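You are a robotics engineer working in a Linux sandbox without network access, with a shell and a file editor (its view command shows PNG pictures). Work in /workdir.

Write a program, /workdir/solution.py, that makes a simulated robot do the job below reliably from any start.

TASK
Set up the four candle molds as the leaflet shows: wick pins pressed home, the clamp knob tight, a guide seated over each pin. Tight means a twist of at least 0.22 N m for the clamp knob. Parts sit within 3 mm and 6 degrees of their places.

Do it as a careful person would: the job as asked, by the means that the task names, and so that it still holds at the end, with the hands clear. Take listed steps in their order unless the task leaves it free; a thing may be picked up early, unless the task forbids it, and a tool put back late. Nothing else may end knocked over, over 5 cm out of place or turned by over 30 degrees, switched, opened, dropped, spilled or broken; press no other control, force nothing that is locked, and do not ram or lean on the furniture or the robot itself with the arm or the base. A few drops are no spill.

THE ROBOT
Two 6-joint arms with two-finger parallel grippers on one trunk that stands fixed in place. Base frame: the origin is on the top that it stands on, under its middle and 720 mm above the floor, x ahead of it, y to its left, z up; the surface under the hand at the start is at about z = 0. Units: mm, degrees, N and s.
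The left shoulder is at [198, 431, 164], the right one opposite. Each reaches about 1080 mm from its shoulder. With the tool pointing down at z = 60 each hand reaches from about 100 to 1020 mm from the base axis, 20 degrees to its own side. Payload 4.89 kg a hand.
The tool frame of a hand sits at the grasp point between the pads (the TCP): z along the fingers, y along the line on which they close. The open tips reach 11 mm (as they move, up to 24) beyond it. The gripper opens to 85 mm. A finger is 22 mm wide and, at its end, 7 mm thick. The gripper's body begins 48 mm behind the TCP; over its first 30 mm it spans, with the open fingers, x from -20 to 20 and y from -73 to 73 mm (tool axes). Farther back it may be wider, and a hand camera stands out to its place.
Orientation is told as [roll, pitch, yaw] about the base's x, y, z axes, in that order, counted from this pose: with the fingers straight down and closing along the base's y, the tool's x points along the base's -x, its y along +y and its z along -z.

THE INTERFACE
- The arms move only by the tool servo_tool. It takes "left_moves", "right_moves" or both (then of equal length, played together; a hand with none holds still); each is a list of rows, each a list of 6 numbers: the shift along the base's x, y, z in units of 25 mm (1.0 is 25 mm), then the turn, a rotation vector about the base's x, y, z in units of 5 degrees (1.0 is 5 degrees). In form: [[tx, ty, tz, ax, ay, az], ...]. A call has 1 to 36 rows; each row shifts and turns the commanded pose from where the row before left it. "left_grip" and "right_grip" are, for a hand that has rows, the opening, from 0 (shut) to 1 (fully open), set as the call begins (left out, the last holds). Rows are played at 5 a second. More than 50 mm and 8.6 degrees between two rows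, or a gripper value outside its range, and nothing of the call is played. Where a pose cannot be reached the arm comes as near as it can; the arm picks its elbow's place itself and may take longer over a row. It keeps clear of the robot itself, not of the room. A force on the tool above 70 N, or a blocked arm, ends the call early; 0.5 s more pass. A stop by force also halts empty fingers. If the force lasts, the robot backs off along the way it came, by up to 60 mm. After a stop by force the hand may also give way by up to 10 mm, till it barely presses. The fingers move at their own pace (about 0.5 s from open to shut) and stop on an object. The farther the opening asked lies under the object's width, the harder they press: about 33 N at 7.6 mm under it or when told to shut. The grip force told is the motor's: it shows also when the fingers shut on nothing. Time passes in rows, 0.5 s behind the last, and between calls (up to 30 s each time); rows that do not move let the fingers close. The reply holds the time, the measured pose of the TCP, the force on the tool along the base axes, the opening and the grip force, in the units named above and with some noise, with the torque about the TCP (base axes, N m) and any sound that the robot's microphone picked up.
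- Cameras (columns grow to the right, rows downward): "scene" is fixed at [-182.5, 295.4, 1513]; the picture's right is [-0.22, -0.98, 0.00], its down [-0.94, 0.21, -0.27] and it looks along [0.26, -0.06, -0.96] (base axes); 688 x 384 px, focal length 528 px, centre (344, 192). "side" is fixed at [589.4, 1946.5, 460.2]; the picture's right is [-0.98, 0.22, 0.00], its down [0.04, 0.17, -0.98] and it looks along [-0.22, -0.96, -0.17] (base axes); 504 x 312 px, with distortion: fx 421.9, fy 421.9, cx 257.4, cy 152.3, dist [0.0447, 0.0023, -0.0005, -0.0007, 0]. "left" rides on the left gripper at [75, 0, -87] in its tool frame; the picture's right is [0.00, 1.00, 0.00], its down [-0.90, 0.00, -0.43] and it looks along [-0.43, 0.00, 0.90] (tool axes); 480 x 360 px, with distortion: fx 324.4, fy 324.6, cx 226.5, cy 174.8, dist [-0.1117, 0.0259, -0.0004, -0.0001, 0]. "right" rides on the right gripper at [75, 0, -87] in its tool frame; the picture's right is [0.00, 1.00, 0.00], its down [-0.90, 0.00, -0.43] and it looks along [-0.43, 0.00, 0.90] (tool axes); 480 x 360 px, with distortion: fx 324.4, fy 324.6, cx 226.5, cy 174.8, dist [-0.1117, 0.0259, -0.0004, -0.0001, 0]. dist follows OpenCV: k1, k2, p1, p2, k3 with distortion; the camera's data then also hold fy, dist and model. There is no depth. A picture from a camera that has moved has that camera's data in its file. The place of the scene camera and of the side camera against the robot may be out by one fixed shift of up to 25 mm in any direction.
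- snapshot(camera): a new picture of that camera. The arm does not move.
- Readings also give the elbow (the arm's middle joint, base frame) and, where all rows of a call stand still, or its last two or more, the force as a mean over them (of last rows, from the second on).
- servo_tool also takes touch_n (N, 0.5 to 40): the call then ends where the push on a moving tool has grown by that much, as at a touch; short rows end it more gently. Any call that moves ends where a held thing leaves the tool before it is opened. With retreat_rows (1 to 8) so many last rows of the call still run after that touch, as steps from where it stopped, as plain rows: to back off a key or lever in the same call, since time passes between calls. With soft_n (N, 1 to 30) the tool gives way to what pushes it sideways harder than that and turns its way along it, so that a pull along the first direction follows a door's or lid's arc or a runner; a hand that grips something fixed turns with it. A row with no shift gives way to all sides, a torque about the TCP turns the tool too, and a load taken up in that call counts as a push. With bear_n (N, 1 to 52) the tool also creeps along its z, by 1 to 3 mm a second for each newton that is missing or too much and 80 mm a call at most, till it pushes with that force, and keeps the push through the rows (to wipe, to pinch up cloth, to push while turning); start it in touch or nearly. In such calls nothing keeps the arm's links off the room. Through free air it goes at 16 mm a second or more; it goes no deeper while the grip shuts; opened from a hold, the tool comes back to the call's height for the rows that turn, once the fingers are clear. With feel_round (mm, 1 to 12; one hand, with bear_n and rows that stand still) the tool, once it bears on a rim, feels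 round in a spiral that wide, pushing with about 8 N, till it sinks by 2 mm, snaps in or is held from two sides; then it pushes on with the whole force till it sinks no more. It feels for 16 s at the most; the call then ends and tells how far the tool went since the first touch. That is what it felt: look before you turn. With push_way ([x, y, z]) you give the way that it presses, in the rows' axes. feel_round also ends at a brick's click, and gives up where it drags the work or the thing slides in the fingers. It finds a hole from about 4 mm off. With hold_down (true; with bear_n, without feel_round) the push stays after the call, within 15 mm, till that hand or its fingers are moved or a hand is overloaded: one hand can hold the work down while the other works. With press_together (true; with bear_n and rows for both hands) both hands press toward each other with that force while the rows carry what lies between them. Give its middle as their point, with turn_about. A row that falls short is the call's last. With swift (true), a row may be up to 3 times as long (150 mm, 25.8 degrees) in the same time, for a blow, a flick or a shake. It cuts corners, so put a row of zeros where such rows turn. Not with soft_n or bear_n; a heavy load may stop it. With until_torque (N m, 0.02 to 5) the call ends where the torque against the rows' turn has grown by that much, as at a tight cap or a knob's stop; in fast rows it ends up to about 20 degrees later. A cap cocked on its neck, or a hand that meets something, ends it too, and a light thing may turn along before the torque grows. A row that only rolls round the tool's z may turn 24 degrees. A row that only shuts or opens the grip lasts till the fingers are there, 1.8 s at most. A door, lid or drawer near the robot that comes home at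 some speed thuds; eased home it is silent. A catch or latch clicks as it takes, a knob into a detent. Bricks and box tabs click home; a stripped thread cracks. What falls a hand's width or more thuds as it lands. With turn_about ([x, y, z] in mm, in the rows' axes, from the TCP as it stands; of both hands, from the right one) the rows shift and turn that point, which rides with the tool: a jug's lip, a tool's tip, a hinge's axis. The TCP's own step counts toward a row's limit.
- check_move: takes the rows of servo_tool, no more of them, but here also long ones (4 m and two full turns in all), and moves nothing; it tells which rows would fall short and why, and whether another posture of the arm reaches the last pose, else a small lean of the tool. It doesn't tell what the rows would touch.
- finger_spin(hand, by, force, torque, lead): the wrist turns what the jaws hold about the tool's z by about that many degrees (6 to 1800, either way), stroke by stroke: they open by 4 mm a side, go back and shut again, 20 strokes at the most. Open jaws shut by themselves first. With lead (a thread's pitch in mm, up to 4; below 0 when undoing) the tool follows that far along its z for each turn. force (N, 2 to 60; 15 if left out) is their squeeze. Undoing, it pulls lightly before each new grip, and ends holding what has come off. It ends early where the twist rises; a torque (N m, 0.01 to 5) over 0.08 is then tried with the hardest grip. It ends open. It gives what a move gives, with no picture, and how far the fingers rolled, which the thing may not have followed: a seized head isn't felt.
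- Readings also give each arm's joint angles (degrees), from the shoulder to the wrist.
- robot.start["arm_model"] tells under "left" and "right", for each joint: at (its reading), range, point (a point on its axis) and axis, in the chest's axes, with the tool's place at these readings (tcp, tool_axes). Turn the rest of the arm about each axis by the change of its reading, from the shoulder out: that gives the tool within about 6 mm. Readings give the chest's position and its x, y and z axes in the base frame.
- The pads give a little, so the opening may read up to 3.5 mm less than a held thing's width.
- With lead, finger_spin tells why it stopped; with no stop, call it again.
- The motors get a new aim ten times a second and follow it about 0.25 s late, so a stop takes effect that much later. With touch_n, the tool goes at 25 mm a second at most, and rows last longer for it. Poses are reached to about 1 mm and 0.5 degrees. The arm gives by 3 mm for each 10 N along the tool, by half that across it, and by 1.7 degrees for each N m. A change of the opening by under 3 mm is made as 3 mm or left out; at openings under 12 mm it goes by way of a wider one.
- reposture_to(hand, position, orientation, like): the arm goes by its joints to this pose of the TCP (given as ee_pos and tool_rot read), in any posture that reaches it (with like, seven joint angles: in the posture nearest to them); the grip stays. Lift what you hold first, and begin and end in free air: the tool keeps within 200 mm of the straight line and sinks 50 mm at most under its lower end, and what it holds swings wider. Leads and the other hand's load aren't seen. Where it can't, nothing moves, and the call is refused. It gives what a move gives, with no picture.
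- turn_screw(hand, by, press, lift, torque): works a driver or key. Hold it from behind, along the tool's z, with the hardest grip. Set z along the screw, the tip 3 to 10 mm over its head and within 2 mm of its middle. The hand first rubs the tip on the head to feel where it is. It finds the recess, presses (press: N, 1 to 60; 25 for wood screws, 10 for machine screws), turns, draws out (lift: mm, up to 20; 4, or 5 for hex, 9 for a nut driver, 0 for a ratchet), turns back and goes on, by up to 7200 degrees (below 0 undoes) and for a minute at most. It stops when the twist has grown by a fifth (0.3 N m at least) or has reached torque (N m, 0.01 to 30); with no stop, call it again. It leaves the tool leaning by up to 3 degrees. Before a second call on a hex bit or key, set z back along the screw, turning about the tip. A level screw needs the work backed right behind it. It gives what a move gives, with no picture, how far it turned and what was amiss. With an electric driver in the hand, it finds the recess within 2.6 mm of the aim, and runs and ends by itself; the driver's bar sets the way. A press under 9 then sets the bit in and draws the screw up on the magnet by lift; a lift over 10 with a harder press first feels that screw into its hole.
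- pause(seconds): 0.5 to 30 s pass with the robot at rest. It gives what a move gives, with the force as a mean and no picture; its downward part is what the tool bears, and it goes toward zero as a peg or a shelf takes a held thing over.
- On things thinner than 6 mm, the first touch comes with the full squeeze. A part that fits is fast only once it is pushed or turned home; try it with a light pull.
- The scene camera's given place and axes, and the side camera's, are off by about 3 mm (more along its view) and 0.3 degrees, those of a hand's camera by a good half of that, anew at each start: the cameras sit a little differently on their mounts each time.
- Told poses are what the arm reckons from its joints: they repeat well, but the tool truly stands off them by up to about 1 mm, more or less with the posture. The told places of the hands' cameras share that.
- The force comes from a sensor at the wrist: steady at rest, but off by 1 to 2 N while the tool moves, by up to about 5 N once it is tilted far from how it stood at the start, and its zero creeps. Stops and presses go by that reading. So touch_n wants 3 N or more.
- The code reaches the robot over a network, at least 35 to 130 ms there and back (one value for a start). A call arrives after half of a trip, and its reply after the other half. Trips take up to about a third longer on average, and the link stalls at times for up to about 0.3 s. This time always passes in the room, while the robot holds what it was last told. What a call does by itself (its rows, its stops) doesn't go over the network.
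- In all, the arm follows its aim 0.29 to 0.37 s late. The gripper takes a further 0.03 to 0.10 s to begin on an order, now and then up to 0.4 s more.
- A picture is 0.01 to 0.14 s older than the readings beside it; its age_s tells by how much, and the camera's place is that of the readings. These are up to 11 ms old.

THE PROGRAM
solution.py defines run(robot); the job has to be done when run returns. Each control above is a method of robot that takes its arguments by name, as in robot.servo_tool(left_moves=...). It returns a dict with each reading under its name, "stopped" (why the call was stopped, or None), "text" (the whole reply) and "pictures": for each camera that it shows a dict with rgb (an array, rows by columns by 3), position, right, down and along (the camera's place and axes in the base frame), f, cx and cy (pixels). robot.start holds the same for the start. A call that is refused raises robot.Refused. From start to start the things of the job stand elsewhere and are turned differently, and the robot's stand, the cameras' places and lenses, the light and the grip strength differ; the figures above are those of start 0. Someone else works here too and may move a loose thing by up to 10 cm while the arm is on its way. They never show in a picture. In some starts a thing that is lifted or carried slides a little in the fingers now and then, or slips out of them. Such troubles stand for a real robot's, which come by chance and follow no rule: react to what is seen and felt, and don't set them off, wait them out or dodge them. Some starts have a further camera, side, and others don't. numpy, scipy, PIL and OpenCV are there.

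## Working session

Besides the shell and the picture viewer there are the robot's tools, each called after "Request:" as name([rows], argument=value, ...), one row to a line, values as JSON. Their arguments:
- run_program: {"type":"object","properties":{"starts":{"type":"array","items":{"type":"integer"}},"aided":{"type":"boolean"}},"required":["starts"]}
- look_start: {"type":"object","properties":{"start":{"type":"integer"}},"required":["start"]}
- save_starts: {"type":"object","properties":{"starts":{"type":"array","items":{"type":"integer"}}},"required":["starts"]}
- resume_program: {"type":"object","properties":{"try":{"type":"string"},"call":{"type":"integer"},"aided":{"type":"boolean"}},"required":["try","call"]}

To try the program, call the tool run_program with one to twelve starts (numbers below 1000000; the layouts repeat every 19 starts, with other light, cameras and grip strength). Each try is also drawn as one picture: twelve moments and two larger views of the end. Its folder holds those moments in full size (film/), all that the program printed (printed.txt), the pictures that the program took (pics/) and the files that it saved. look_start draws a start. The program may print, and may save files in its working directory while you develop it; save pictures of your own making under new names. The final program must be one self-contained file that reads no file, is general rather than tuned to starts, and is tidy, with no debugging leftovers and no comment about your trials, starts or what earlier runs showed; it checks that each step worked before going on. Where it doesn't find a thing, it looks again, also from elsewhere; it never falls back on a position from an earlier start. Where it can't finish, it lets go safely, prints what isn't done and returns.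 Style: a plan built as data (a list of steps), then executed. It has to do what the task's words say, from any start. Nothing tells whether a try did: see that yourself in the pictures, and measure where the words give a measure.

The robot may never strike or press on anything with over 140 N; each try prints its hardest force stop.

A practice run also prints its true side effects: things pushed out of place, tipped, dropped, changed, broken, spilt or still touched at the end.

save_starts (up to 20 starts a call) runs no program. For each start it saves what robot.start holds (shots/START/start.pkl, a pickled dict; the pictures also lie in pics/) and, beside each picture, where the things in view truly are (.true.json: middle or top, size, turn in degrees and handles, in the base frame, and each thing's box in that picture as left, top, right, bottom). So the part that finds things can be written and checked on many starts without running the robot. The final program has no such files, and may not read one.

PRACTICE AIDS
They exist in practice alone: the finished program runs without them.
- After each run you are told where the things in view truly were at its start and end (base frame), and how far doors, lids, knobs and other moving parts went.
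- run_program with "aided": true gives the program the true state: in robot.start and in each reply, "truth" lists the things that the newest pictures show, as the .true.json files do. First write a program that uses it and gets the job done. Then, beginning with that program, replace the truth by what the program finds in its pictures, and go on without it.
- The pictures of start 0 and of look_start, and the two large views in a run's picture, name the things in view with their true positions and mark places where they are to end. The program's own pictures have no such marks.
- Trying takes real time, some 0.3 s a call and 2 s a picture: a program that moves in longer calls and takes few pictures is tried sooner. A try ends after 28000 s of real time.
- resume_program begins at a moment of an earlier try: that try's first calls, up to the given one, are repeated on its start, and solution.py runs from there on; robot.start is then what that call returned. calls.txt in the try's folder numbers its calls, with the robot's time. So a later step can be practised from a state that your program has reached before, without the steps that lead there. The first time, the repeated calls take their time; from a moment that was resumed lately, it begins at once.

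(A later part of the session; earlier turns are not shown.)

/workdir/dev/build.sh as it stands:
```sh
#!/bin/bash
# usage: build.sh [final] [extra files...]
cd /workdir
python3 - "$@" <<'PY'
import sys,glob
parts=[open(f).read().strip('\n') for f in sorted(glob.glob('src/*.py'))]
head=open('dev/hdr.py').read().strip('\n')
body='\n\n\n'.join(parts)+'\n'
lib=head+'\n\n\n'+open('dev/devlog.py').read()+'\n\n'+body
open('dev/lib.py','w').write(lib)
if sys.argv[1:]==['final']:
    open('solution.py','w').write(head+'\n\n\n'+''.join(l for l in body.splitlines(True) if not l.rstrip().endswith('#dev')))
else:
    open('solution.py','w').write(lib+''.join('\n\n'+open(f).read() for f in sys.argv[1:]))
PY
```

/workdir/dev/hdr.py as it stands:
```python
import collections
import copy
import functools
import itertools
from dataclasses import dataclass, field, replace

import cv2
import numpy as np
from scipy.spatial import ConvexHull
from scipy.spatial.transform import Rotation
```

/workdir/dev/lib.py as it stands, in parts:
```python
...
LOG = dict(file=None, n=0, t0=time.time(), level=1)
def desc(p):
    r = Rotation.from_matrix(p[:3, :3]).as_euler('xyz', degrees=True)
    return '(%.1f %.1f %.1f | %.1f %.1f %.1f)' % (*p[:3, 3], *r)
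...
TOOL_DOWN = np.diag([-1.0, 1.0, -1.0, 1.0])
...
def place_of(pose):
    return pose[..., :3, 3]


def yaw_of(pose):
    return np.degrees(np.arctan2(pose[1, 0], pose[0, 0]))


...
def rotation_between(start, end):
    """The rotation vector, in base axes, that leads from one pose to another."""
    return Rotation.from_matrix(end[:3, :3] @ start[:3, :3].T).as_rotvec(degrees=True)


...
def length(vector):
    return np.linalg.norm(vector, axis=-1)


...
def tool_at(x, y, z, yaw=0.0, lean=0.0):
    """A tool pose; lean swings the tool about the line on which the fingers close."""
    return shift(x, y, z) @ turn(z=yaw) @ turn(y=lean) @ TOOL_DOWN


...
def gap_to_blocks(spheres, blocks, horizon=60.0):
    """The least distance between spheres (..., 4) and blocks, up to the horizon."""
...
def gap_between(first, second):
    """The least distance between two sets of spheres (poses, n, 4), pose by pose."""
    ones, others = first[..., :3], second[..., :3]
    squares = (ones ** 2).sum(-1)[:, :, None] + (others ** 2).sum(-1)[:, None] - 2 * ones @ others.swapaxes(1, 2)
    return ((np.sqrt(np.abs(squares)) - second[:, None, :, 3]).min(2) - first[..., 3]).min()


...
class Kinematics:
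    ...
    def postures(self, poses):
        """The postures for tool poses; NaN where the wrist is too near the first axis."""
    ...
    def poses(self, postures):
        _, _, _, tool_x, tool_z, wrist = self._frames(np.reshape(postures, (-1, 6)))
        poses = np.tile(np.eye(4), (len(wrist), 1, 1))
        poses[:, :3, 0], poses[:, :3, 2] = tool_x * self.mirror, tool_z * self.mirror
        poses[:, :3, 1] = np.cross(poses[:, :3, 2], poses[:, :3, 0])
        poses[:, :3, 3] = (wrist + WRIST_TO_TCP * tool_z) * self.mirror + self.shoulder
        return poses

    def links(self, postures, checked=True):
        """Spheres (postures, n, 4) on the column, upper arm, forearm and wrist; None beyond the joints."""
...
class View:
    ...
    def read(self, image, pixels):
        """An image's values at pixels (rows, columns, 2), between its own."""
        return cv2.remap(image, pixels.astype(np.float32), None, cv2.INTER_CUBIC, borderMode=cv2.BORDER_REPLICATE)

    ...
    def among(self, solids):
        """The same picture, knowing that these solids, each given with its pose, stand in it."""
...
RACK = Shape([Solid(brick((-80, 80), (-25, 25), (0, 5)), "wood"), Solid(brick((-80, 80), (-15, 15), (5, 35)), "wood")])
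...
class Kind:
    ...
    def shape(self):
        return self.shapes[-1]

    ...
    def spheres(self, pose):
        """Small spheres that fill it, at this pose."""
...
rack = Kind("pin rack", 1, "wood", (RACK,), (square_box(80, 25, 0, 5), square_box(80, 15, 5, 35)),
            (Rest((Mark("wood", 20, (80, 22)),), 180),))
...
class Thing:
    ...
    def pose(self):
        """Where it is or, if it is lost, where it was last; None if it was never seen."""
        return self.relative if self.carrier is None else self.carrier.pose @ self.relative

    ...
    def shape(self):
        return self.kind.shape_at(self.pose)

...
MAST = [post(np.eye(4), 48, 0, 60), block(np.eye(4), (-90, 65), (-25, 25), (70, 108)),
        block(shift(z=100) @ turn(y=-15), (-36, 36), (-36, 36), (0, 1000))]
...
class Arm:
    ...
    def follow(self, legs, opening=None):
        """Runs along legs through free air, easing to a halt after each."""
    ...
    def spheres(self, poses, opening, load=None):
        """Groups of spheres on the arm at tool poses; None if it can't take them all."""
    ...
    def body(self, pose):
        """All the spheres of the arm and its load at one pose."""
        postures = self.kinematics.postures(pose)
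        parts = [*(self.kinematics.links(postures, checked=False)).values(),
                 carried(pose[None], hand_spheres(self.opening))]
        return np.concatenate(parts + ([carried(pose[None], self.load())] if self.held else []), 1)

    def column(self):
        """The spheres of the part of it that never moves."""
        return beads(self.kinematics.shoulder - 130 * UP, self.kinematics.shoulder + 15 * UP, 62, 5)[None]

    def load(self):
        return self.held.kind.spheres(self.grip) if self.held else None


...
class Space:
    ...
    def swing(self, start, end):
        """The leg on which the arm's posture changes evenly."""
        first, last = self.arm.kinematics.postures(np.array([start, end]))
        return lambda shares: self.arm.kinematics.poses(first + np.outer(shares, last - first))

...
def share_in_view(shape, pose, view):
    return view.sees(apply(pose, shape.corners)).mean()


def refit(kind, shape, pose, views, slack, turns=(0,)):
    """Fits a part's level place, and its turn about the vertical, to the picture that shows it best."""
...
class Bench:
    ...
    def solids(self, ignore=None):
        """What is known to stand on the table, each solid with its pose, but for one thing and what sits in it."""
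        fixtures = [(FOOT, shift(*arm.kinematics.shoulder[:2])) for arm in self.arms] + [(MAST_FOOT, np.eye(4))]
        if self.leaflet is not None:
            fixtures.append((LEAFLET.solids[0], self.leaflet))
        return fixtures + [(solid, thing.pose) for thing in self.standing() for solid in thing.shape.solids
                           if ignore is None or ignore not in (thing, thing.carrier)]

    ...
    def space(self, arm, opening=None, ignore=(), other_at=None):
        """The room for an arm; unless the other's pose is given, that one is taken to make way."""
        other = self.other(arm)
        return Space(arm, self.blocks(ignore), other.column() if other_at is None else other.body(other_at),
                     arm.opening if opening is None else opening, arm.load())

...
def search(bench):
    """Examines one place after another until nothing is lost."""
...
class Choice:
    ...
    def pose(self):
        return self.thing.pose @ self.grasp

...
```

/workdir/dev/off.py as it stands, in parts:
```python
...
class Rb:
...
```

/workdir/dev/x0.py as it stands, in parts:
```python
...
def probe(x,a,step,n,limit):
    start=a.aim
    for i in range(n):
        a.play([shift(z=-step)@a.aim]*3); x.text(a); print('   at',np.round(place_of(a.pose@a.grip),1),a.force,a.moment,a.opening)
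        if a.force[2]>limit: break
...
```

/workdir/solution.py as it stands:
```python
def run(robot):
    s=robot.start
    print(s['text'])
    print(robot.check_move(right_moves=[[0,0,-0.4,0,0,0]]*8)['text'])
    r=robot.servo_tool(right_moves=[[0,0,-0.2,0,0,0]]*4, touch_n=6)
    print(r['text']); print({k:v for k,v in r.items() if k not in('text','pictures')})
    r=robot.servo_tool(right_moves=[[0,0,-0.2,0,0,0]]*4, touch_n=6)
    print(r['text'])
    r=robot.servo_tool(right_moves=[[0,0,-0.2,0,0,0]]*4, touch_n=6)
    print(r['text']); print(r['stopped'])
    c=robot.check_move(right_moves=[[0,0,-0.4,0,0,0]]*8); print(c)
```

```bash
cd /workdir; python3 - <<'EOF'
import pickle,re,collections
c=collections.Counter()
for h,n,Ts,text in pickle.load(open('runs/008_start6/chk.pkl','rb')):
    m=re.search(r'\(row (\d+): ([^;]*);',text)
    c[m[2] if m else text[:40]]+=1
print(c)
EOF
cat > dev/probe.py <<'EOF'
import re
def run(robot):
    bench=Bench(robot); out=[]
    def rows(arm,poses):
        st=[arm.aim]+list(poses)
        return [np.r_[(place_of(e)-place_of(s))/25,rotation_between(s,e)/5].round(5).tolist() for s,e in zip(st,st[1:])]
    for arm in bench.arms[::-1]:
        other=bench.other(arm)
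        K=arm.kinematics
        sp=bench.space(other)
        other.follow([sp.swing(other.aim,other.kinematics.poses(np.array([-100,450,480,0,0,-30.]))[0])])
        arm.follow([sp.__class__(arm,[],None,85,None).swing(arm.aim,K.poses(np.array([35,500,480,0,0,0.]))[0])])
        p0=K.postures(arm.aim)[0]
        for reach in (450,550,650,720,780,830,870,895):
            for height in (110,180,260,350,450):
                a=np.array([45,reach,height,0,0,0.]); 
                if K.links(a) is None: continue
                P=[p0+(a-p0)*s for s in (0.25,0.5,0.75,1)]+[a+(d,0,0,0,0,0) for d in np.arange(1,33)*1.5]
                T=K.poses(np.array(P))
                try: t=robot.check_move(**{arm.name+'_moves':rows(arm,T)})['text']
                except robot.Refused as e: t='REF '+str(e)
                out.append((arm.name,reach,height,np.array(P),t,other.pose))
    pickle.dump(out,open('chk.pkl','wb'))
EOF
dev/build.sh dev/probe.py
```

```text
Counter({"the arm would meet the robot's body": 97, 'every row is in reach': 54})
```

Request:
run_program(starts=[47])

```text
start 47: the program crashed; ended at 16 s after 33 calls; force stops 0; side effects: pressed on wall porch e with the arm or base; picture: runs/033_start47/film.png
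truly, at the start (base frame, mm): mold base middle [275.0, 200.0, 62.0], turned -90.0 degrees; rubber seal middle [464.0, 94.0, 12.0], turned 83.0 degrees; mold tube middle [116.0, 600.0, 38.0], turned -79.0 degrees; pin guide middle [141.0, -115.0, 10.0], turned -62.0 degrees; rubber seal middle [214.0, 443.0, 12.0], turned -8.0 degrees; mold tube middle [134.0, 255.0, 38.0], turned -95.0 degrees; pin guide middle [72.0, 155.0, 10.0], turned -165.0 degrees; rubber seal middle [342.0, 533.0, 12.0], turned 97.0 degrees; mold tube middle [301.0, 447.0, 38.0], turned -152.0 degrees; pin guide middle [439.0, 285.0, 10.0], turned 174.0 degrees; rubber seal middle [317.0, 684.0, 12.0], turned -116.0 degrees; mold tube middle [415.0, 362.0, 38.0], turned 103.0 degrees; pin guide middle [587.0, -41.0, 10.0], turned -75.0 degrees; clamp plate middle [203.0, -273.0, 12.0], turned 167.0 degrees; wick pin middle [256.0, 55.0, 63.0], turned -79.0 degrees; wick pin middle [263.0, 16.0, 63.0], turned -79.0 degrees
truly, at the end (base frame, mm): mold base middle [275.0, 200.0, 62.0], turned -90.0 degrees; rubber seal middle [464.0, 94.0, 12.0], turned 83.0 degrees; mold tube middle [116.0, 600.0, 38.0], turned -79.0 degrees; pin guide middle [141.0, -115.0, 10.0], turned -62.0 degrees; rubber seal middle [214.0, 443.0, 12.0], turned -8.0 degrees; mold tube middle [134.0, 255.0, 38.0], turned -95.0 degrees; pin guide middle [72.0, 155.0, 10.0], turned -165.0 degrees; rubber seal middle [342.0, 533.0, 12.0], turned 97.0 degrees; mold tube middle [301.0, 447.0, 38.0], turned -152.0 degrees; pin guide middle [439.0, 285.0, 10.0], turned 174.0 degrees; rubber seal middle [317.0, 684.0, 12.0], turned -116.0 degrees; mold tube middle [415.0, 362.0, 38.0], turned 103.0 degrees; pin guide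 middle [587.0, -41.0, 10.0], turned -75.0 degrees; clamp plate middle [203.0, -273.0, 12.0], turned 167.0 degrees; wick pin middle [256.0, 55.0, 63.0], turned -79.0 degrees; wick pin middle [263.0, 16.0, 63.0], turned -79.0 degrees
   stop right stopped in row 21 (right hand): the arm was blocked (forearm on something outside); the co 85.2 (556.1 -437.4 401.5 | 0.4 0.1 -7.1) [ 0.2 -0.5 -0.2] 16.4
Traceback (most recent call last):
  File "solution.py", line 2589, in run
    other.follow([sp.swing(other.aim,other.kinematics.poses(np.array([-100,450,480,0,0,-30.]))[0])])
    ~~~~~~~~~~~~^^^^^^^^^^^^^^^^^^^^^^^^^^^^^^^^^^^^^^^^^^^^^^^^^^^^^^^^^^^^^^^^^^^^^^^^^^^^^^^^^^^^
  File "solution.py", line 1023, in follow
    raise Trouble(f"the {self.name} arm was stopped: {stopped}")
<run_path>.Trouble: the right arm was stopped: stopped in row 21 (right hand): the arm was blocked (forearm on something outside); the commanded pose is now the measured one
```

```bash
cd /workdir; python3 - <<'EOF'
s=open('dev/probe.py').read()
s=s.replace("other.kinematics.poses(np.array([-100,450,480,0,0,-30.]))[0]","other.kinematics.poses(np.array([-100 if other.name=='left' else -10,380,480,0,0,-10.]))[0]")
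open('dev/probe.py','w').write(s)
EOF
dev/build.sh dev/probe.py
```

```text
(no output)
```

Request:
run_program(starts=[47])

```text
start 47: the program ran to its end; ended at 28 s after 65 calls; force stops 0; side effects: none; picture: runs/034_start47/film.png
truly, at the start (base frame, mm): mold base middle [275.0, 200.0, 62.0], turned -90.0 degrees; rubber seal middle [464.0, 94.0, 12.0], turned 83.0 degrees; mold tube middle [116.0, 600.0, 38.0], turned -79.0 degrees; pin guide middle [141.0, -115.0, 10.0], turned -62.0 degrees; rubber seal middle [214.0, 443.0, 12.0], turned -8.0 degrees; mold tube middle [134.0, 255.0, 38.0], turned -95.0 degrees; pin guide middle [72.0, 155.0, 10.0], turned -165.0 degrees; rubber seal middle [342.0, 533.0, 12.0], turned 97.0 degrees; mold tube middle [301.0, 447.0, 38.0], turned -152.0 degrees; pin guide middle [439.0, 285.0, 10.0], turned 174.0 degrees; rubber seal middle [317.0, 684.0, 12.0], turned -116.0 degrees; mold tube middle [415.0, 362.0, 38.0], turned 103.0 degrees; pin guide middle [587.0, -41.0, 10.0], turned -75.0 degrees; clamp plate middle [203.0, -273.0, 12.0], turned 167.0 degrees; wick pin middle [256.0, 55.0, 63.0], turned -79.0 degrees; wick pin middle [263.0, 16.0, 63.0], turned -79.0 degrees
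truly, at the end (base frame, mm): mold base middle [275.0, 200.0, 62.0], turned -90.0 degrees; rubber seal middle [464.0, 94.0, 12.0], turned 83.0 degrees; mold tube middle [116.0, 600.0, 38.0], turned -79.0 degrees; pin guide middle [141.0, -115.0, 10.0], turned -62.0 degrees; rubber seal middle [214.0, 443.0, 12.0], turned -8.0 degrees; mold tube middle [134.0, 255.0, 38.0], turned -95.0 degrees; pin guide middle [72.0, 155.0, 10.0], turned -165.0 degrees; rubber seal middle [342.0, 533.0, 12.0], turned 97.0 degrees; mold tube middle [301.0, 447.0, 38.0], turned -152.0 degrees; pin guide middle [439.0, 285.0, 10.0], turned 174.0 degrees; rubber seal middle [317.0, 684.0, 12.0], turned -116.0 degrees; mold tube middle [415.0, 362.0, 38.0], turned 103.0 degrees; pin guide middle [587.0, -41.0, 10.0], turned -75.0 degrees; clamp plate middle [203.0, -273.0, 12.0], turned 167.0 degrees; wick pin middle [256.0, 55.0, 63.0], turned -79.0 degrees; wick pin middle [263.0, 16.0, 63.0], turned -79.0 degrees
```

```bash
cd /workdir/dev; cat > /tmp/q.py <<'EOF'
import sys,re; sys.path.insert(0,'/workdir/dev')
from off import *
b=Bench(Rb(47))
for name,reach,height,P,t,op in pickle.load(open('/workdir/runs/034_start47/chk.pkl','rb')):
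    arm=b.arms[name=='right']; K=arm.kinematics
    m=re.search(r'\(row (\d+): ([^;]*); short by ([\d.]+)',t)
    if not m: print(name,reach,height,t[:50]); continue
    i=int(m[1])-1
    if i<5: print(name,reach,height,'early',i,m[2]); continue
    Ts=K.poses(P); step=length(Ts[i][:3,3]-Ts[i-1][:3,3]); c=P[i].copy(); c[0]-=1.5*min(1,float(m[3])/step)
    T=K.poses(c); g=arm.spheres(T[0],85); oc=b.other(arm).column()
    ob=b.other(arm).body(op)
    print(name,reach,height,'h %.1f'%c[0],m[2][-12:],'mast',[round(gap_to_blocks(g[k],MAST,200)) for k in ('upper arm','forearm','wrist','hand')],'other',[round(gap_between(g[k],ob)) for k in ('forearm','wrist','hand')])
EOF
OMP_NUM_THREADS=1 python3 /tmp/q.py
```

```text
right 450 110 h 73.1 robot's body mast [186, 123, 2, -7] other [394, 267, 268]
right 450 180 h 78.9 robot's body mast [200, 107, -17, -30] other [353, 252, 273]
right 450 260 h 82.1 robot's body mast [200, 108, -23, -33] other [315, 220, 293]
right 450 350 h 84.2 robot's body mast [200, 119, -16, -32] other [290, 202, 247]
right 450 450 h 86.6 robot's body mast [200, 129, -10, -26] other [287, 211, 221]
right 550 110 h 78.4 robot's body mast [126, 106, -17, 2] other [294, 172, 172]
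right 550 180 h 80.4 robot's body mast [172, 109, -14, 1] other [271, 183, 176]
right 550 260 h 82.9 robot's body mast [200, 111, -13, -2] other [224, 140, 200]
right 550 350 h 85.8 robot's body mast [200, 111, -11, -7] other [192, 121, 179]
right 550 450 h 89.0 robot's body mast [200, 111, -9, -13] other [189, 140, 152]
right 650 110 every row is in reach
right 650 180 every row is in reach
right 650 260 every row is in reach
right 650 350 h 63.5 he other arm mast [133, 200, 200, 200] other [180, 25, 68]
right 650 450 h 63.0 he other arm mast [132, 200, 200, 200] other [179, 18, 41]
right 720 110 h 69.2 robot's body mast [47, 188, 177, 195] other [163, 17, 38]
right 720 180 h 66.7 he other arm mast [68, 200, 200, 200] other [163, 7, 37]
right 720 260 h 62.0 he other arm mast [93, 200, 200, 200] other [182, 25, 44]
right 720 350 h 58.2 he other arm mast [110, 200, 200, 200] other [183, 35, 57]
right 720 450 h 58.5 he other arm mast [105, 200, 200, 200] other [176, 23, 31]
right 780 110 h 63.8 he other arm mast [63, 200, 200, 200] other [170, 17, 18]
right 780 180 h 61.6 he other arm mast [78, 200, 200, 200] other [178, 32, 19]
right 780 260 h 60.8 he other arm mast [84, 200, 200, 200] other [170, 30, 30]
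right 780 350 h 58.2 he other arm mast [98, 200, 200, 200] other [165, 40, 50]
right 830 110 h 63.0 he other arm mast [63, 200, 200, 200] other [161, 25, 6]
right 830 180 h 61.5 he other arm mast [75, 200, 200, 200] other [166, 36, 8]
right 830 260 h 60.8 he other arm mast [80, 200, 200, 200] other [161, 33, 32]
right 870 110 h 63.2 he other arm mast [52, 200, 200, 200] other [151, 24, 6]
right 870 180 h 62.1 he other arm mast [60, 200, 200, 200] other [154, 28, 3]
right 895 110 h 63.9 he other arm mast [39, 200, 200, 200] other [139, 13, 6]
left 450 110 h 72.9 robot's body mast [186, 125, 3, -7] other [269, 117, 115]
left 450 180 h 79.1 robot's body mast [200, 105, -19, -30] other [267, 136, 131]
left 450 260 h 81.9 robot's body mast [200, 109, -21, -32] other [262, 135, 147]
left 450 350 h 84.2 robot's body mast [200, 119, -16, -32] other [249, 118, 145]
left 450 450 h 86.4 robot's body mast [200, 131, -8, -25] other [241, 119, 132]
left 550 110 h 78.3 robot's body mast [126, 107, -17, 3] other [170, 30, 26]
left 550 180 h 72.5 he other arm mast [160, 161, 46, 42] other [211, 49, 25]
left 550 260 h 82.9 robot's body mast [200, 110, -13, -2] other [168, 37, 51]
left 550 350 h 75.4 he other arm mast [200, 175, 68, 60] other [208, 46, 42]
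left 550 450 h 75.6 he other arm mast [200, 192, 92, 83] other [203, 39, 38]
left 650 110 h 64.7 he other arm mast [84, 200, 149, 147] other [192, 37, 17]
left 650 180 h 63.6 he other arm mast [104, 200, 174, 175] other [228, 79, 12]
left 650 260 h 64.6 he other arm mast [120, 200, 185, 193] other [212, 91, 22]
left 650 350 h 68.2 he other arm mast [131, 200, 178, 187] other [202, 70, 12]
left 650 450 h 71.1 he other arm mast [131, 200, 178, 187] other [174, 61, 2]
left 720 110 h 66.4 he other arm mast [58, 200, 195, 200] other [164, 41, 27]
left 720 180 h 65.4 he other arm mast [73, 200, 200, 200] other [170, 81, 23]
left 720 260 h 67.0 he other arm mast [79, 200, 200, 200] other [154, 81, 25]
left 720 350 h 70.5 he other arm mast [79, 200, 200, 200] other [143, 62, 14]
left 720 450 h 57.0 he other arm mast [110, 200, 200, 200] other [153, -6, 35]
left 780 110 h 69.0 he other arm mast [34, 186, 200, 200] other [138, 25, 14]
left 780 180 h 50.1 he other arm mast [129, 200, 200, 200] other [158, 10, 126]
left 780 260 h 47.3 he other arm mast [140, 200, 200, 200] other [159, -1, 64]
left 780 350 h 47.6 he other arm mast [140, 200, 200, 200] other [160, -4, 13]
left 830 110 h 68.7 robot's body mast [31, 185, 200, 200] other [138, 42, 41]
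left 830 180 h 48.8 he other arm mast [124, 200, 200, 200] other [145, 10, 126]
left 830 260 h 47.5 he other arm mast [130, 200, 200, 200] other [135, -1, 61]
left 870 110 h 69.7 robot's body mast [21, 177, 200, 200] other [131, 54, 47]
left 870 180 h 51.4 he other arm mast [106, 200, 200, 200] other [103, 7, 127]
left 895 110 h 68.4 robot's body mast [15, 181, 200, 200] other [115, 82, 80]
```

```bash
cd /workdir/dev; cat > /tmp/q.py <<'EOF'
import sys,re; sys.path.insert(0,'/workdir/dev')
from off import *
b=Bench(Rb(47))
def show(arm,T,op=85):
    g=arm.spheres(T,op); c=b.other(arm).kinematics.shoulder[:2]
    H=g['hand'][0]; d=length(H[:,:2]-c)-H[:,3]
    print('  tcp',T[:3,3].round(),'yaw',round(yaw_of(T@TOOL_DOWN)),[(z,round(d[H[:,2]-H[:,3]<z].min())) for z in (20,40,60,80,100,130,200) if (H[:,2]-H[:,3]<z).any()])
    W=g['wrist'][0]; print('  wrist', round((length(W[:,:2]-c)-W[:,3]).min()), W[:,2].min().round(), 'elbow',g['upper arm'][0][-1].round())
for name,reach,height,P,t,op in pickle.load(open('/workdir/runs/034_start47/chk.pkl','rb')):
    arm=b.arms[name=='right']; K=arm.kinematics
    m=re.search(r'\(row (\d+): ([^;]*); short by ([\d.]+)',t)
    if not m or reach<600 or height>110: continue
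    i=int(m[1])-1
    Ts=K.poses(P); step=length(Ts[i][:3,3]-Ts[i-1][:3,3]); c=P[i].copy(); c[0]-=1.5*min(1,float(m[3])/step)
    print(name,reach,height,m[2][-12:],m[3],round(step,1)); show(arm,K.poses(c)[0])
for p in [(213.2,439.6,80.1,165),(214.4,441.1,85.3,170.8),(212.5,442.8,71.1,169.1),(213.9,440.4,86.8,164.5)]: show(b.arms[1],tool_at(*p),77)
print(b.robot.start['arm_model'].keys(), [k for k in b.robot.start])
EOF
OMP_NUM_THREADS=1 python3 /tmp/q.py
```

```text
right 720 110 robot's body 16.0 19.2
  tcp [190. 301.  32.] yaw 69 [(40, 122), (60, 113), (80, 104), (100, 104), (130, 104), (200, 104)]
  wrist 134 199.0 elbow [  26. -102.  479.   62.]
right 780 110 he other arm 9.0 20.7
  tcp [283. 339.  32.] yaw 64 [(40, 181), (60, 172), (80, 162), (100, 162), (130, 162), (200, 162)]
  wrist 194 199.0 elbow [ 73. -65. 439.  62.]
right 830 110 he other arm 23.0 22.0
  tcp [317. 380.  32.] yaw 63 [(40, 205), (60, 196), (80, 186), (100, 186), (130, 186), (200, 186)]
  wrist 205 199.0 elbow [ 93. -36. 395.  62.]
right 870 110 he other arm 20.0 23.0
  tcp [333. 417.  32.] yaw 63 [(40, 220), (60, 211), (80, 201), (100, 201), (130, 201), (200, 201)]
  wrist 203 199.0 elbow [104. -12. 345.  62.]
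right 895 110 he other arm 9.0 23.7
  tcp [333. 443.  32.] yaw 64 [(40, 223), (60, 214), (80, 205), (100, 205), (130, 205), (200, 205)]
  wrist 195 199.0 elbow [107.   6. 297.  62.]
left 650 110 he other arm 15.0 17.4
  tcp [ 216. -225.   32.] yaw -65 [(40, 197), (60, 188), (80, 179), (100, 179), (130, 179), (200, 179)]
  wrist 208 199.0 elbow [ 32. 141. 515.  62.]
left 720 110 he other arm 14.0 19.2
  tcp [ 225. -294.   32.] yaw -66 [(40, 152), (60, 143), (80, 133), (100, 133), (130, 133), (200, 133)]
  wrist 166 199.0 elbow [ 41. 100. 479.  62.]
left 780 110 he other arm 22.0 20.7
  tcp [ 214. -356.   32.] yaw -69 [(40, 110), (60, 102), (80, 92), (100, 92), (130, 92), (200, 92)]
  wrist 125 199.0 elbow [ 41.  65. 439.  62.]
left 830 110 robot's body 4.0 22.0
  tcp [ 236. -402.   32.] yaw -69 [(40, 121), (60, 112), (80, 102), (100, 102), (130, 102), (200, 102)]
  wrist 129 199.0 elbow [ 54.  35. 395.  62.]
left 870 110 robot's body 13.0 23.0
  tcp [ 237. -442.   32.] yaw -70 [(40, 126), (60, 118), (80, 108), (100, 108), (130, 108), (200, 108)]
  wrist 116 199.0 elbow [ 58.   9. 345.  62.]
left 895 110 robot's body 9.0 23.7
  tcp [ 264. -462.   32.] yaw -68 [(40, 159), (60, 151), (80, 141), (100, 141), (130, 141), (200, 141)]
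  wrist 133 199.0 elbow [ 73.  -9. 297.  62.]
  tcp [213. 440.  80.] yaw 165 [(80, 132), (100, 132), (130, 120), (200, 114)]
  wrist 97 247.0 elbow [ 44. -20. 367.  62.]
  tcp [214. 441.  85.] yaw 171 [(80, 138), (100, 138), (130, 132), (200, 115)]
  wrist 97 252.0 elbow [ 45. -19. 365.  62.]
  tcp [212. 443.  71.] yaw 169 [(60, 134), (80, 134), (100, 128), (130, 123), (200, 113)]
  wrist 95 238.0 elbow [ 44. -17. 361.  62.]
  tcp [214. 440.  87.] yaw 164 [(80, 133), (100, 132), (130, 125), (200, 114)]
  wrist 97 254.0 elbow [ 44. -20. 367.  62.]
dict_keys(['left', 'right']) ['stopped', 'text', 'clock', 'left_ee_pos', 'left_tool_rot', 'left_ft_force', 'left_moment', 'left_grip_width', 'left_finger_force', 'left_joint angles', 'left_elbow', 'right_ee_pos', 'right_tool_rot', 'right_ft_force', 'right_moment', 'right_grip_width', 'right_finger_force', 'right_joint angles', 'right_elbow', 'chest position', 'chest axes', 'pictures', 'arm_model']
```

View /workdir/runs/032_start47/film.png

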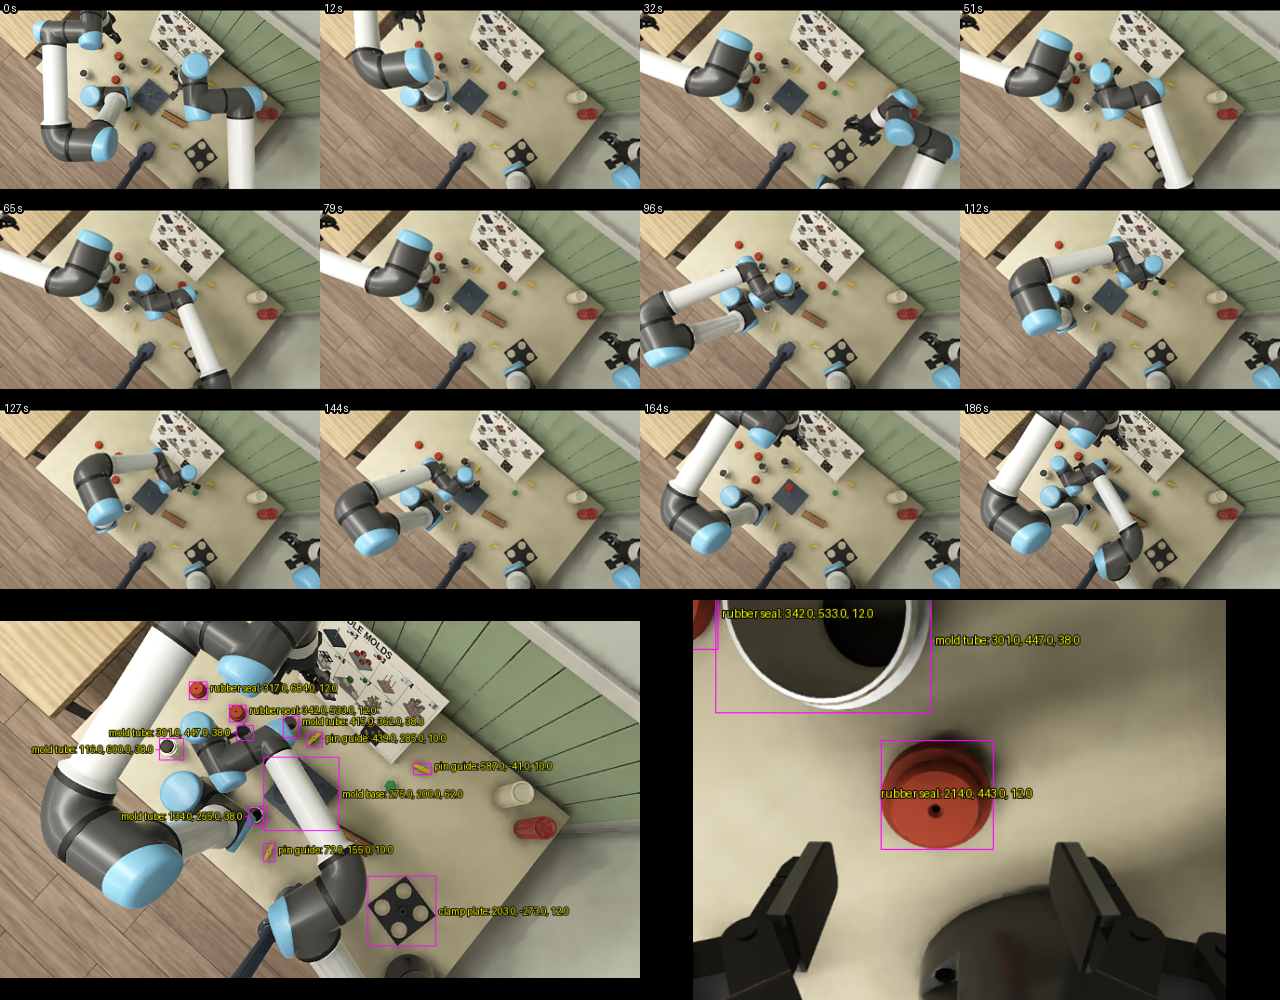

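```bash
cd /workdir/dev; cat > /tmp/q.py <<'EOF'
import sys; sys.path.insert(0,'/workdir/dev')
from rv import *
import lib; lib.LOG['level']=0
n=len(glob.glob('/workdir/runs/031_start47/v*.pkl'))
for i in range(7,n+1):
    b,arm,v=load('031_start47',i)
    if b.rack.pose is None: continue
    s=share_in_view(RACK,b.rack.pose,v)
    if s>0.4:
        f=refit(rack,RACK,b.rack.pose,[v.among(b.solids(b.rack))],8.0)
        print(i,arm.name,round(s,2),desc(f.pose),round(f.match,2))
EOF
OMP_NUM_THREADS=1 python3 /tmp/q.py; tail -30 ../runs/031_start47/log.txt | cut -c1-150
```

```text
7 right 1.0 (264.7 -2.0 0.0 | 0.0 0.0 100.8) 0.99
10 right 0.5 (265.1 -4.4 0.0 | 0.0 0.0 100.9) 0.97
11 right 0.88 (264.2 -3.1 0.0 | 0.0 0.0 100.8) 0.94
12 left 1.0 (264.2 -2.5 0.0 | 0.0 0.0 100.8) 0.98
13 left 0.88 (266.1 -3.3 0.0 | 0.0 0.0 100.9) 0.95
14 left 0.62 (267.7 -2.7 0.0 | 0.0 0.0 101.0) 0.93
   sighting rubber seal 0 0.79 (215.4 440.9 0.0 | 0.0 0.0 0.0) 1.0 1.0
   sighting rubber seal 0 0.24 (340.4 533.4 0.0 | 0.0 0.0 0.0) 1.0 0.52
   backed rubber seal 23 [0.3  0.29 0.27]
   fit rubber seal (213.2 443.9 0.8 | -1.0 -0.7 -139.6) 1 0.94 0.65 118 True
   fit rubber seal (213.3 443.9 0.9 | 0.4 1.1 0.0) 1 0.92 0.65 118 True
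   fit rubber seal (213.3 443.9 15.7 | -176.2 1.6 -139.5) 176 0.99 0.7 71 False
  found rubber seal (213.2 443.9 0.0 | 0.0 0.0 -139.6) 0 
== seat rubber seal 2 535 real 477 cpu 41
take rubber seal right (213.2 443.9 28.3 | 0.0 0.0 175.4) 0 77.0 [0. 0. 1.] 522.9
  [v045 right]
  sight rubber seal (0.5 0.3 0.0 | 0.0 0.0 -0.0) 1.0 1.0
  [v046 right]
  sight rubber seal (0.1 -0.2 0.0 | 0.0 0.0 -0.0) 1.0 1.0
  closed 43.2 0.1 [-0.65 -0.08  0.5 ] (212.8 438.8 82.2 | -0.3 0.1 175.5)
!! seat rubber seal 2: the rubber seal is not where it should be
== find what is lost 577 real 516 cpu 44
  examine [213. 443.  12.]
  [v047 left]
  [v048 left]
  [v049 left]
  sight rubber seal (0.8 -0.2 0.0 | 0.0 0.0 0.0) 0.98 0.77
  sight mold tube (-0.2 -0.0 0.0 | 0.0 0.0 0.0) 0.87 1.0
   sighting rubber seal 0 0.9 (215.3 443.4 0.0 | 0.0 0.0 0.0) 0.98 1.0
   sighting rubber seal 0 0.22 (342.8 533.4 0.0 | 0.0 0.0 0.0) 0.97 0.56
   backed rubber seal 1516 [0.68 0.68 0.64]
   fit rubber seal (213.8 443.8 0.9 | 0.8 1.3 9.5) 2 0.86 0.8 236 True
   fit rubber seal (213.8 443.8 0.9 | 0.5 1.5 0.0) 2 0.86 0.8 236 True
   fit rubber seal (213.8 443.8 0.8 | 1.3 0.5 55.6) 1 0.85 0.81 237 True
  found rubber seal (213.8 443.8 0.0 | 0.0 0.0 9.5) 0 
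!! Not done: seat rubber seal 2; seat rubber seal 3; seat rubber seal 4; insert wick pin 1; press home wick pin 1; insert wick pin 2; press home wick 
```

```bash
cd /workdir; ls runs/031_start47/film | head -20; python3 - <<'EOF'
import cv2,glob,numpy as np
fs=sorted(glob.glob('runs/031_start47/film/*.png'))
ims=[cv2.imread(f) for f in fs]; print([i.shape for i in ims])
ims=[i for i in ims if i.shape==ims[0].shape][:12]
h,w=ims[0].shape[:2]
cr=[cv2.resize(i[int(h*.45):int(h*.85),int(w*.42):int(w*.7)],None,fx=1.7,fy=1.7,interpolation=cv2.INTER_CUBIC) for i in ims]
cv2.imwrite('/tmp/a.png',np.vstack([np.hstack(cr[i:i+4]) for i in range(0,12,4)]))
EOF
```

```text
00_0s.png
01_32s.png
02_65s.png
03_96s.png
04_127s.png
05_164s.png
06_197s.png
07_253s.png
08_321s.png
09_399s.png
10_498s.png
11_613s.png
[(400, 640, 3), (400, 640, 3), (400, 640, 3), (400, 640, 3), (400, 640, 3), (400, 640, 3), (400, 640, 3), (400, 640, 3), (400, 640, 3), (400, 640, 3), (400, 640, 3), (400, 640, 3)]
```

View /tmp/a.png

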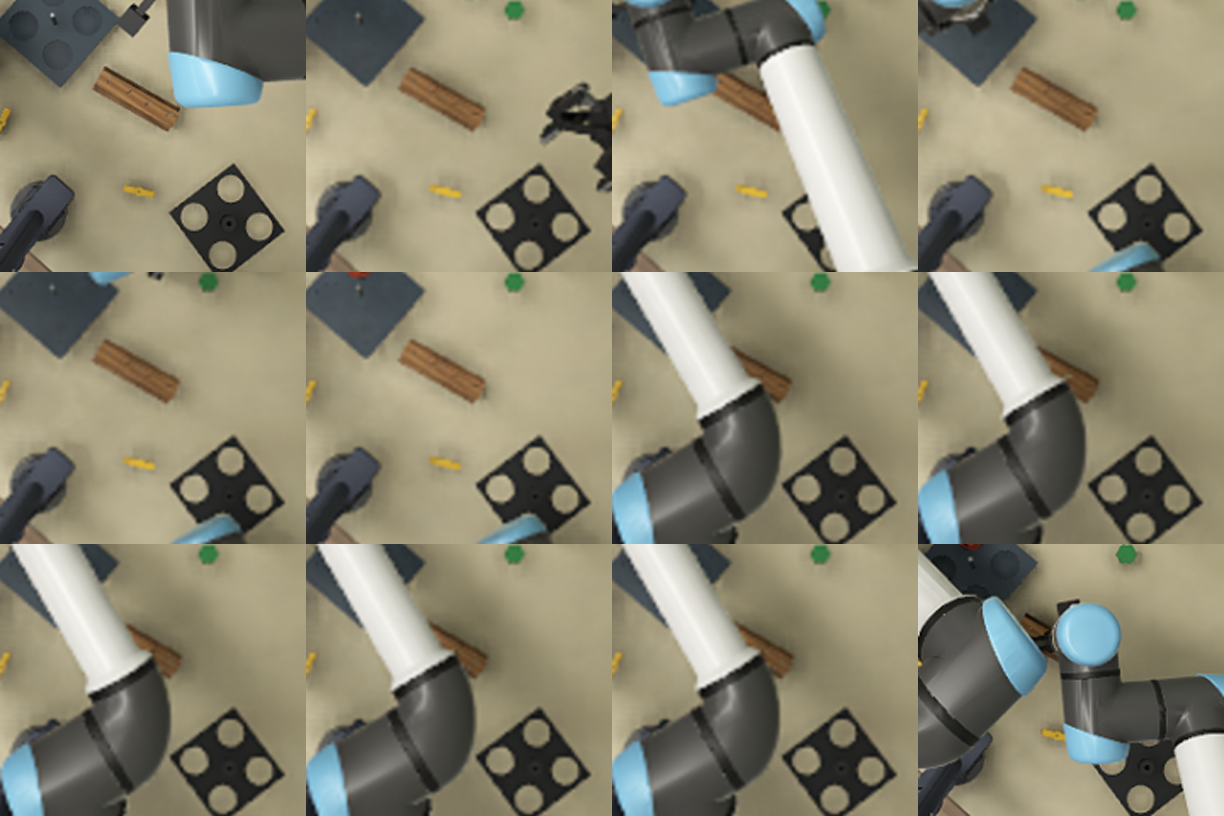

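```bash
cd /workdir; tail -12 runs/031_start47/calls.txt; cat runs/031_start47/printed.txt | cut -c1-200 | tail -8; grep -n "stop\|SOUND" runs/031_start47/log.txt | cut -c1-200; cd dev; cat > /tmp/q.py <<'EOF'
import sys; sys.path.insert(0,'/workdir/dev')
from rv import *
for i in (44,45,46,47,48,49):
    b,arm,v=load('031_start47',i)
    print(i,[desc(a.pose@TOOL_DOWN) for a in b.arms],[a.kinematics.postures(a.pose)[0].round() for a in b.arms])
EOF
OMP_NUM_THREADS=1 python3 /tmp/q.py
```

```text
270 591.1 s servo_tool
271 591.2 s snapshot
272 596.3 s servo_tool
273 596.4 s snapshot
274 604.5 s servo_tool
275 606.2 s servo_tool
276 607.1 s servo_tool
277 608.1 s servo_tool
278 609.0 s servo_tool
279 609.1 s snapshot
280 611.9 s servo_tool
281 613.3 s servo_tool
seat rubber seal 2: the rubber seal is not where it should be
seat rubber seal 2: the rubber seal is not where it should be
seat rubber seal 2: the rubber seal is not where it should be
seat rubber seal 2: the rubber seal is not where it should be
seat rubber seal 2: the rubber seal is not where it should be
seat rubber seal 2: the rubber seal is not where it should be
Not done: seat rubber seal 2; seat rubber seal 3; seat rubber seal 4; insert wick pin 1; press home wick pin 1; insert wick pin 2; press home wick pin 2; insert wick pin 3; press home wick pin 3; inse
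62:   stop left stopped in row 11 (left hand): the force on the tool changed by as much as was asked; the  47.2 (315.7 240.6 40.7 | -0.2 -0.3 -135.3) [0.4 0.1 0.3] 151.3
44 ['(172.2 513.7 313.7 | 0.0 4.0 -60.2)', '(463.7 -423.9 402.8 | -0.3 0.2 -13.2)'] [array([-101.,   54.,  391.,   -4.,    1., -162.]), array([-20., 382., 481.,   0.,   0.,  -7.])]
45 ['(450.3 319.4 402.2 | 0.2 0.0 3.1)', '(212.6 439.1 85.5 | -0.3 0.1 175.5)'] [array([ -5., 380., 480.,  -0.,   0.,  -2.]), array([  71.,  861.,  163.,   -0.,    0., -104.])]
46 ['(450.3 319.4 402.2 | 0.2 0.0 3.1)', '(212.8 438.8 82.2 | -0.3 0.1 175.5)'] [array([ -5., 380., 480.,  -0.,   0.,  -2.]), array([  71.,  861.,  160.,   -0.,    0., -104.])]
47 ['(255.9 368.5 197.5 | 0.2 -9.9 119.6)', '(278.3 -11.8 147.9 | -0.1 0.0 51.4)'] [array([-13., 192., 272.,   3.,   9., 107.]), array([ 45., 443., 226.,  -0.,   0.,  -6.])]
48 ['(287.5 486.7 197.9 | 0.2 -9.7 -150.0)', '(278.3 -11.8 147.9 | -0.1 0.0 51.4)'] [array([-47., 242., 272.,   9.,   3., 163.]), array([ 45., 443., 226.,  -0.,   0.,  -6.])]
49 ['(195.2 517.9 308.0 | 0.7 1.9 20.2)', '(278.3 -11.8 147.9 | -0.1 0.0 51.4)'] [array([-85., 111., 386.,   0.,   2., -64.]), array([ 45., 443., 226.,  -0.,   0.,  -6.])]
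```

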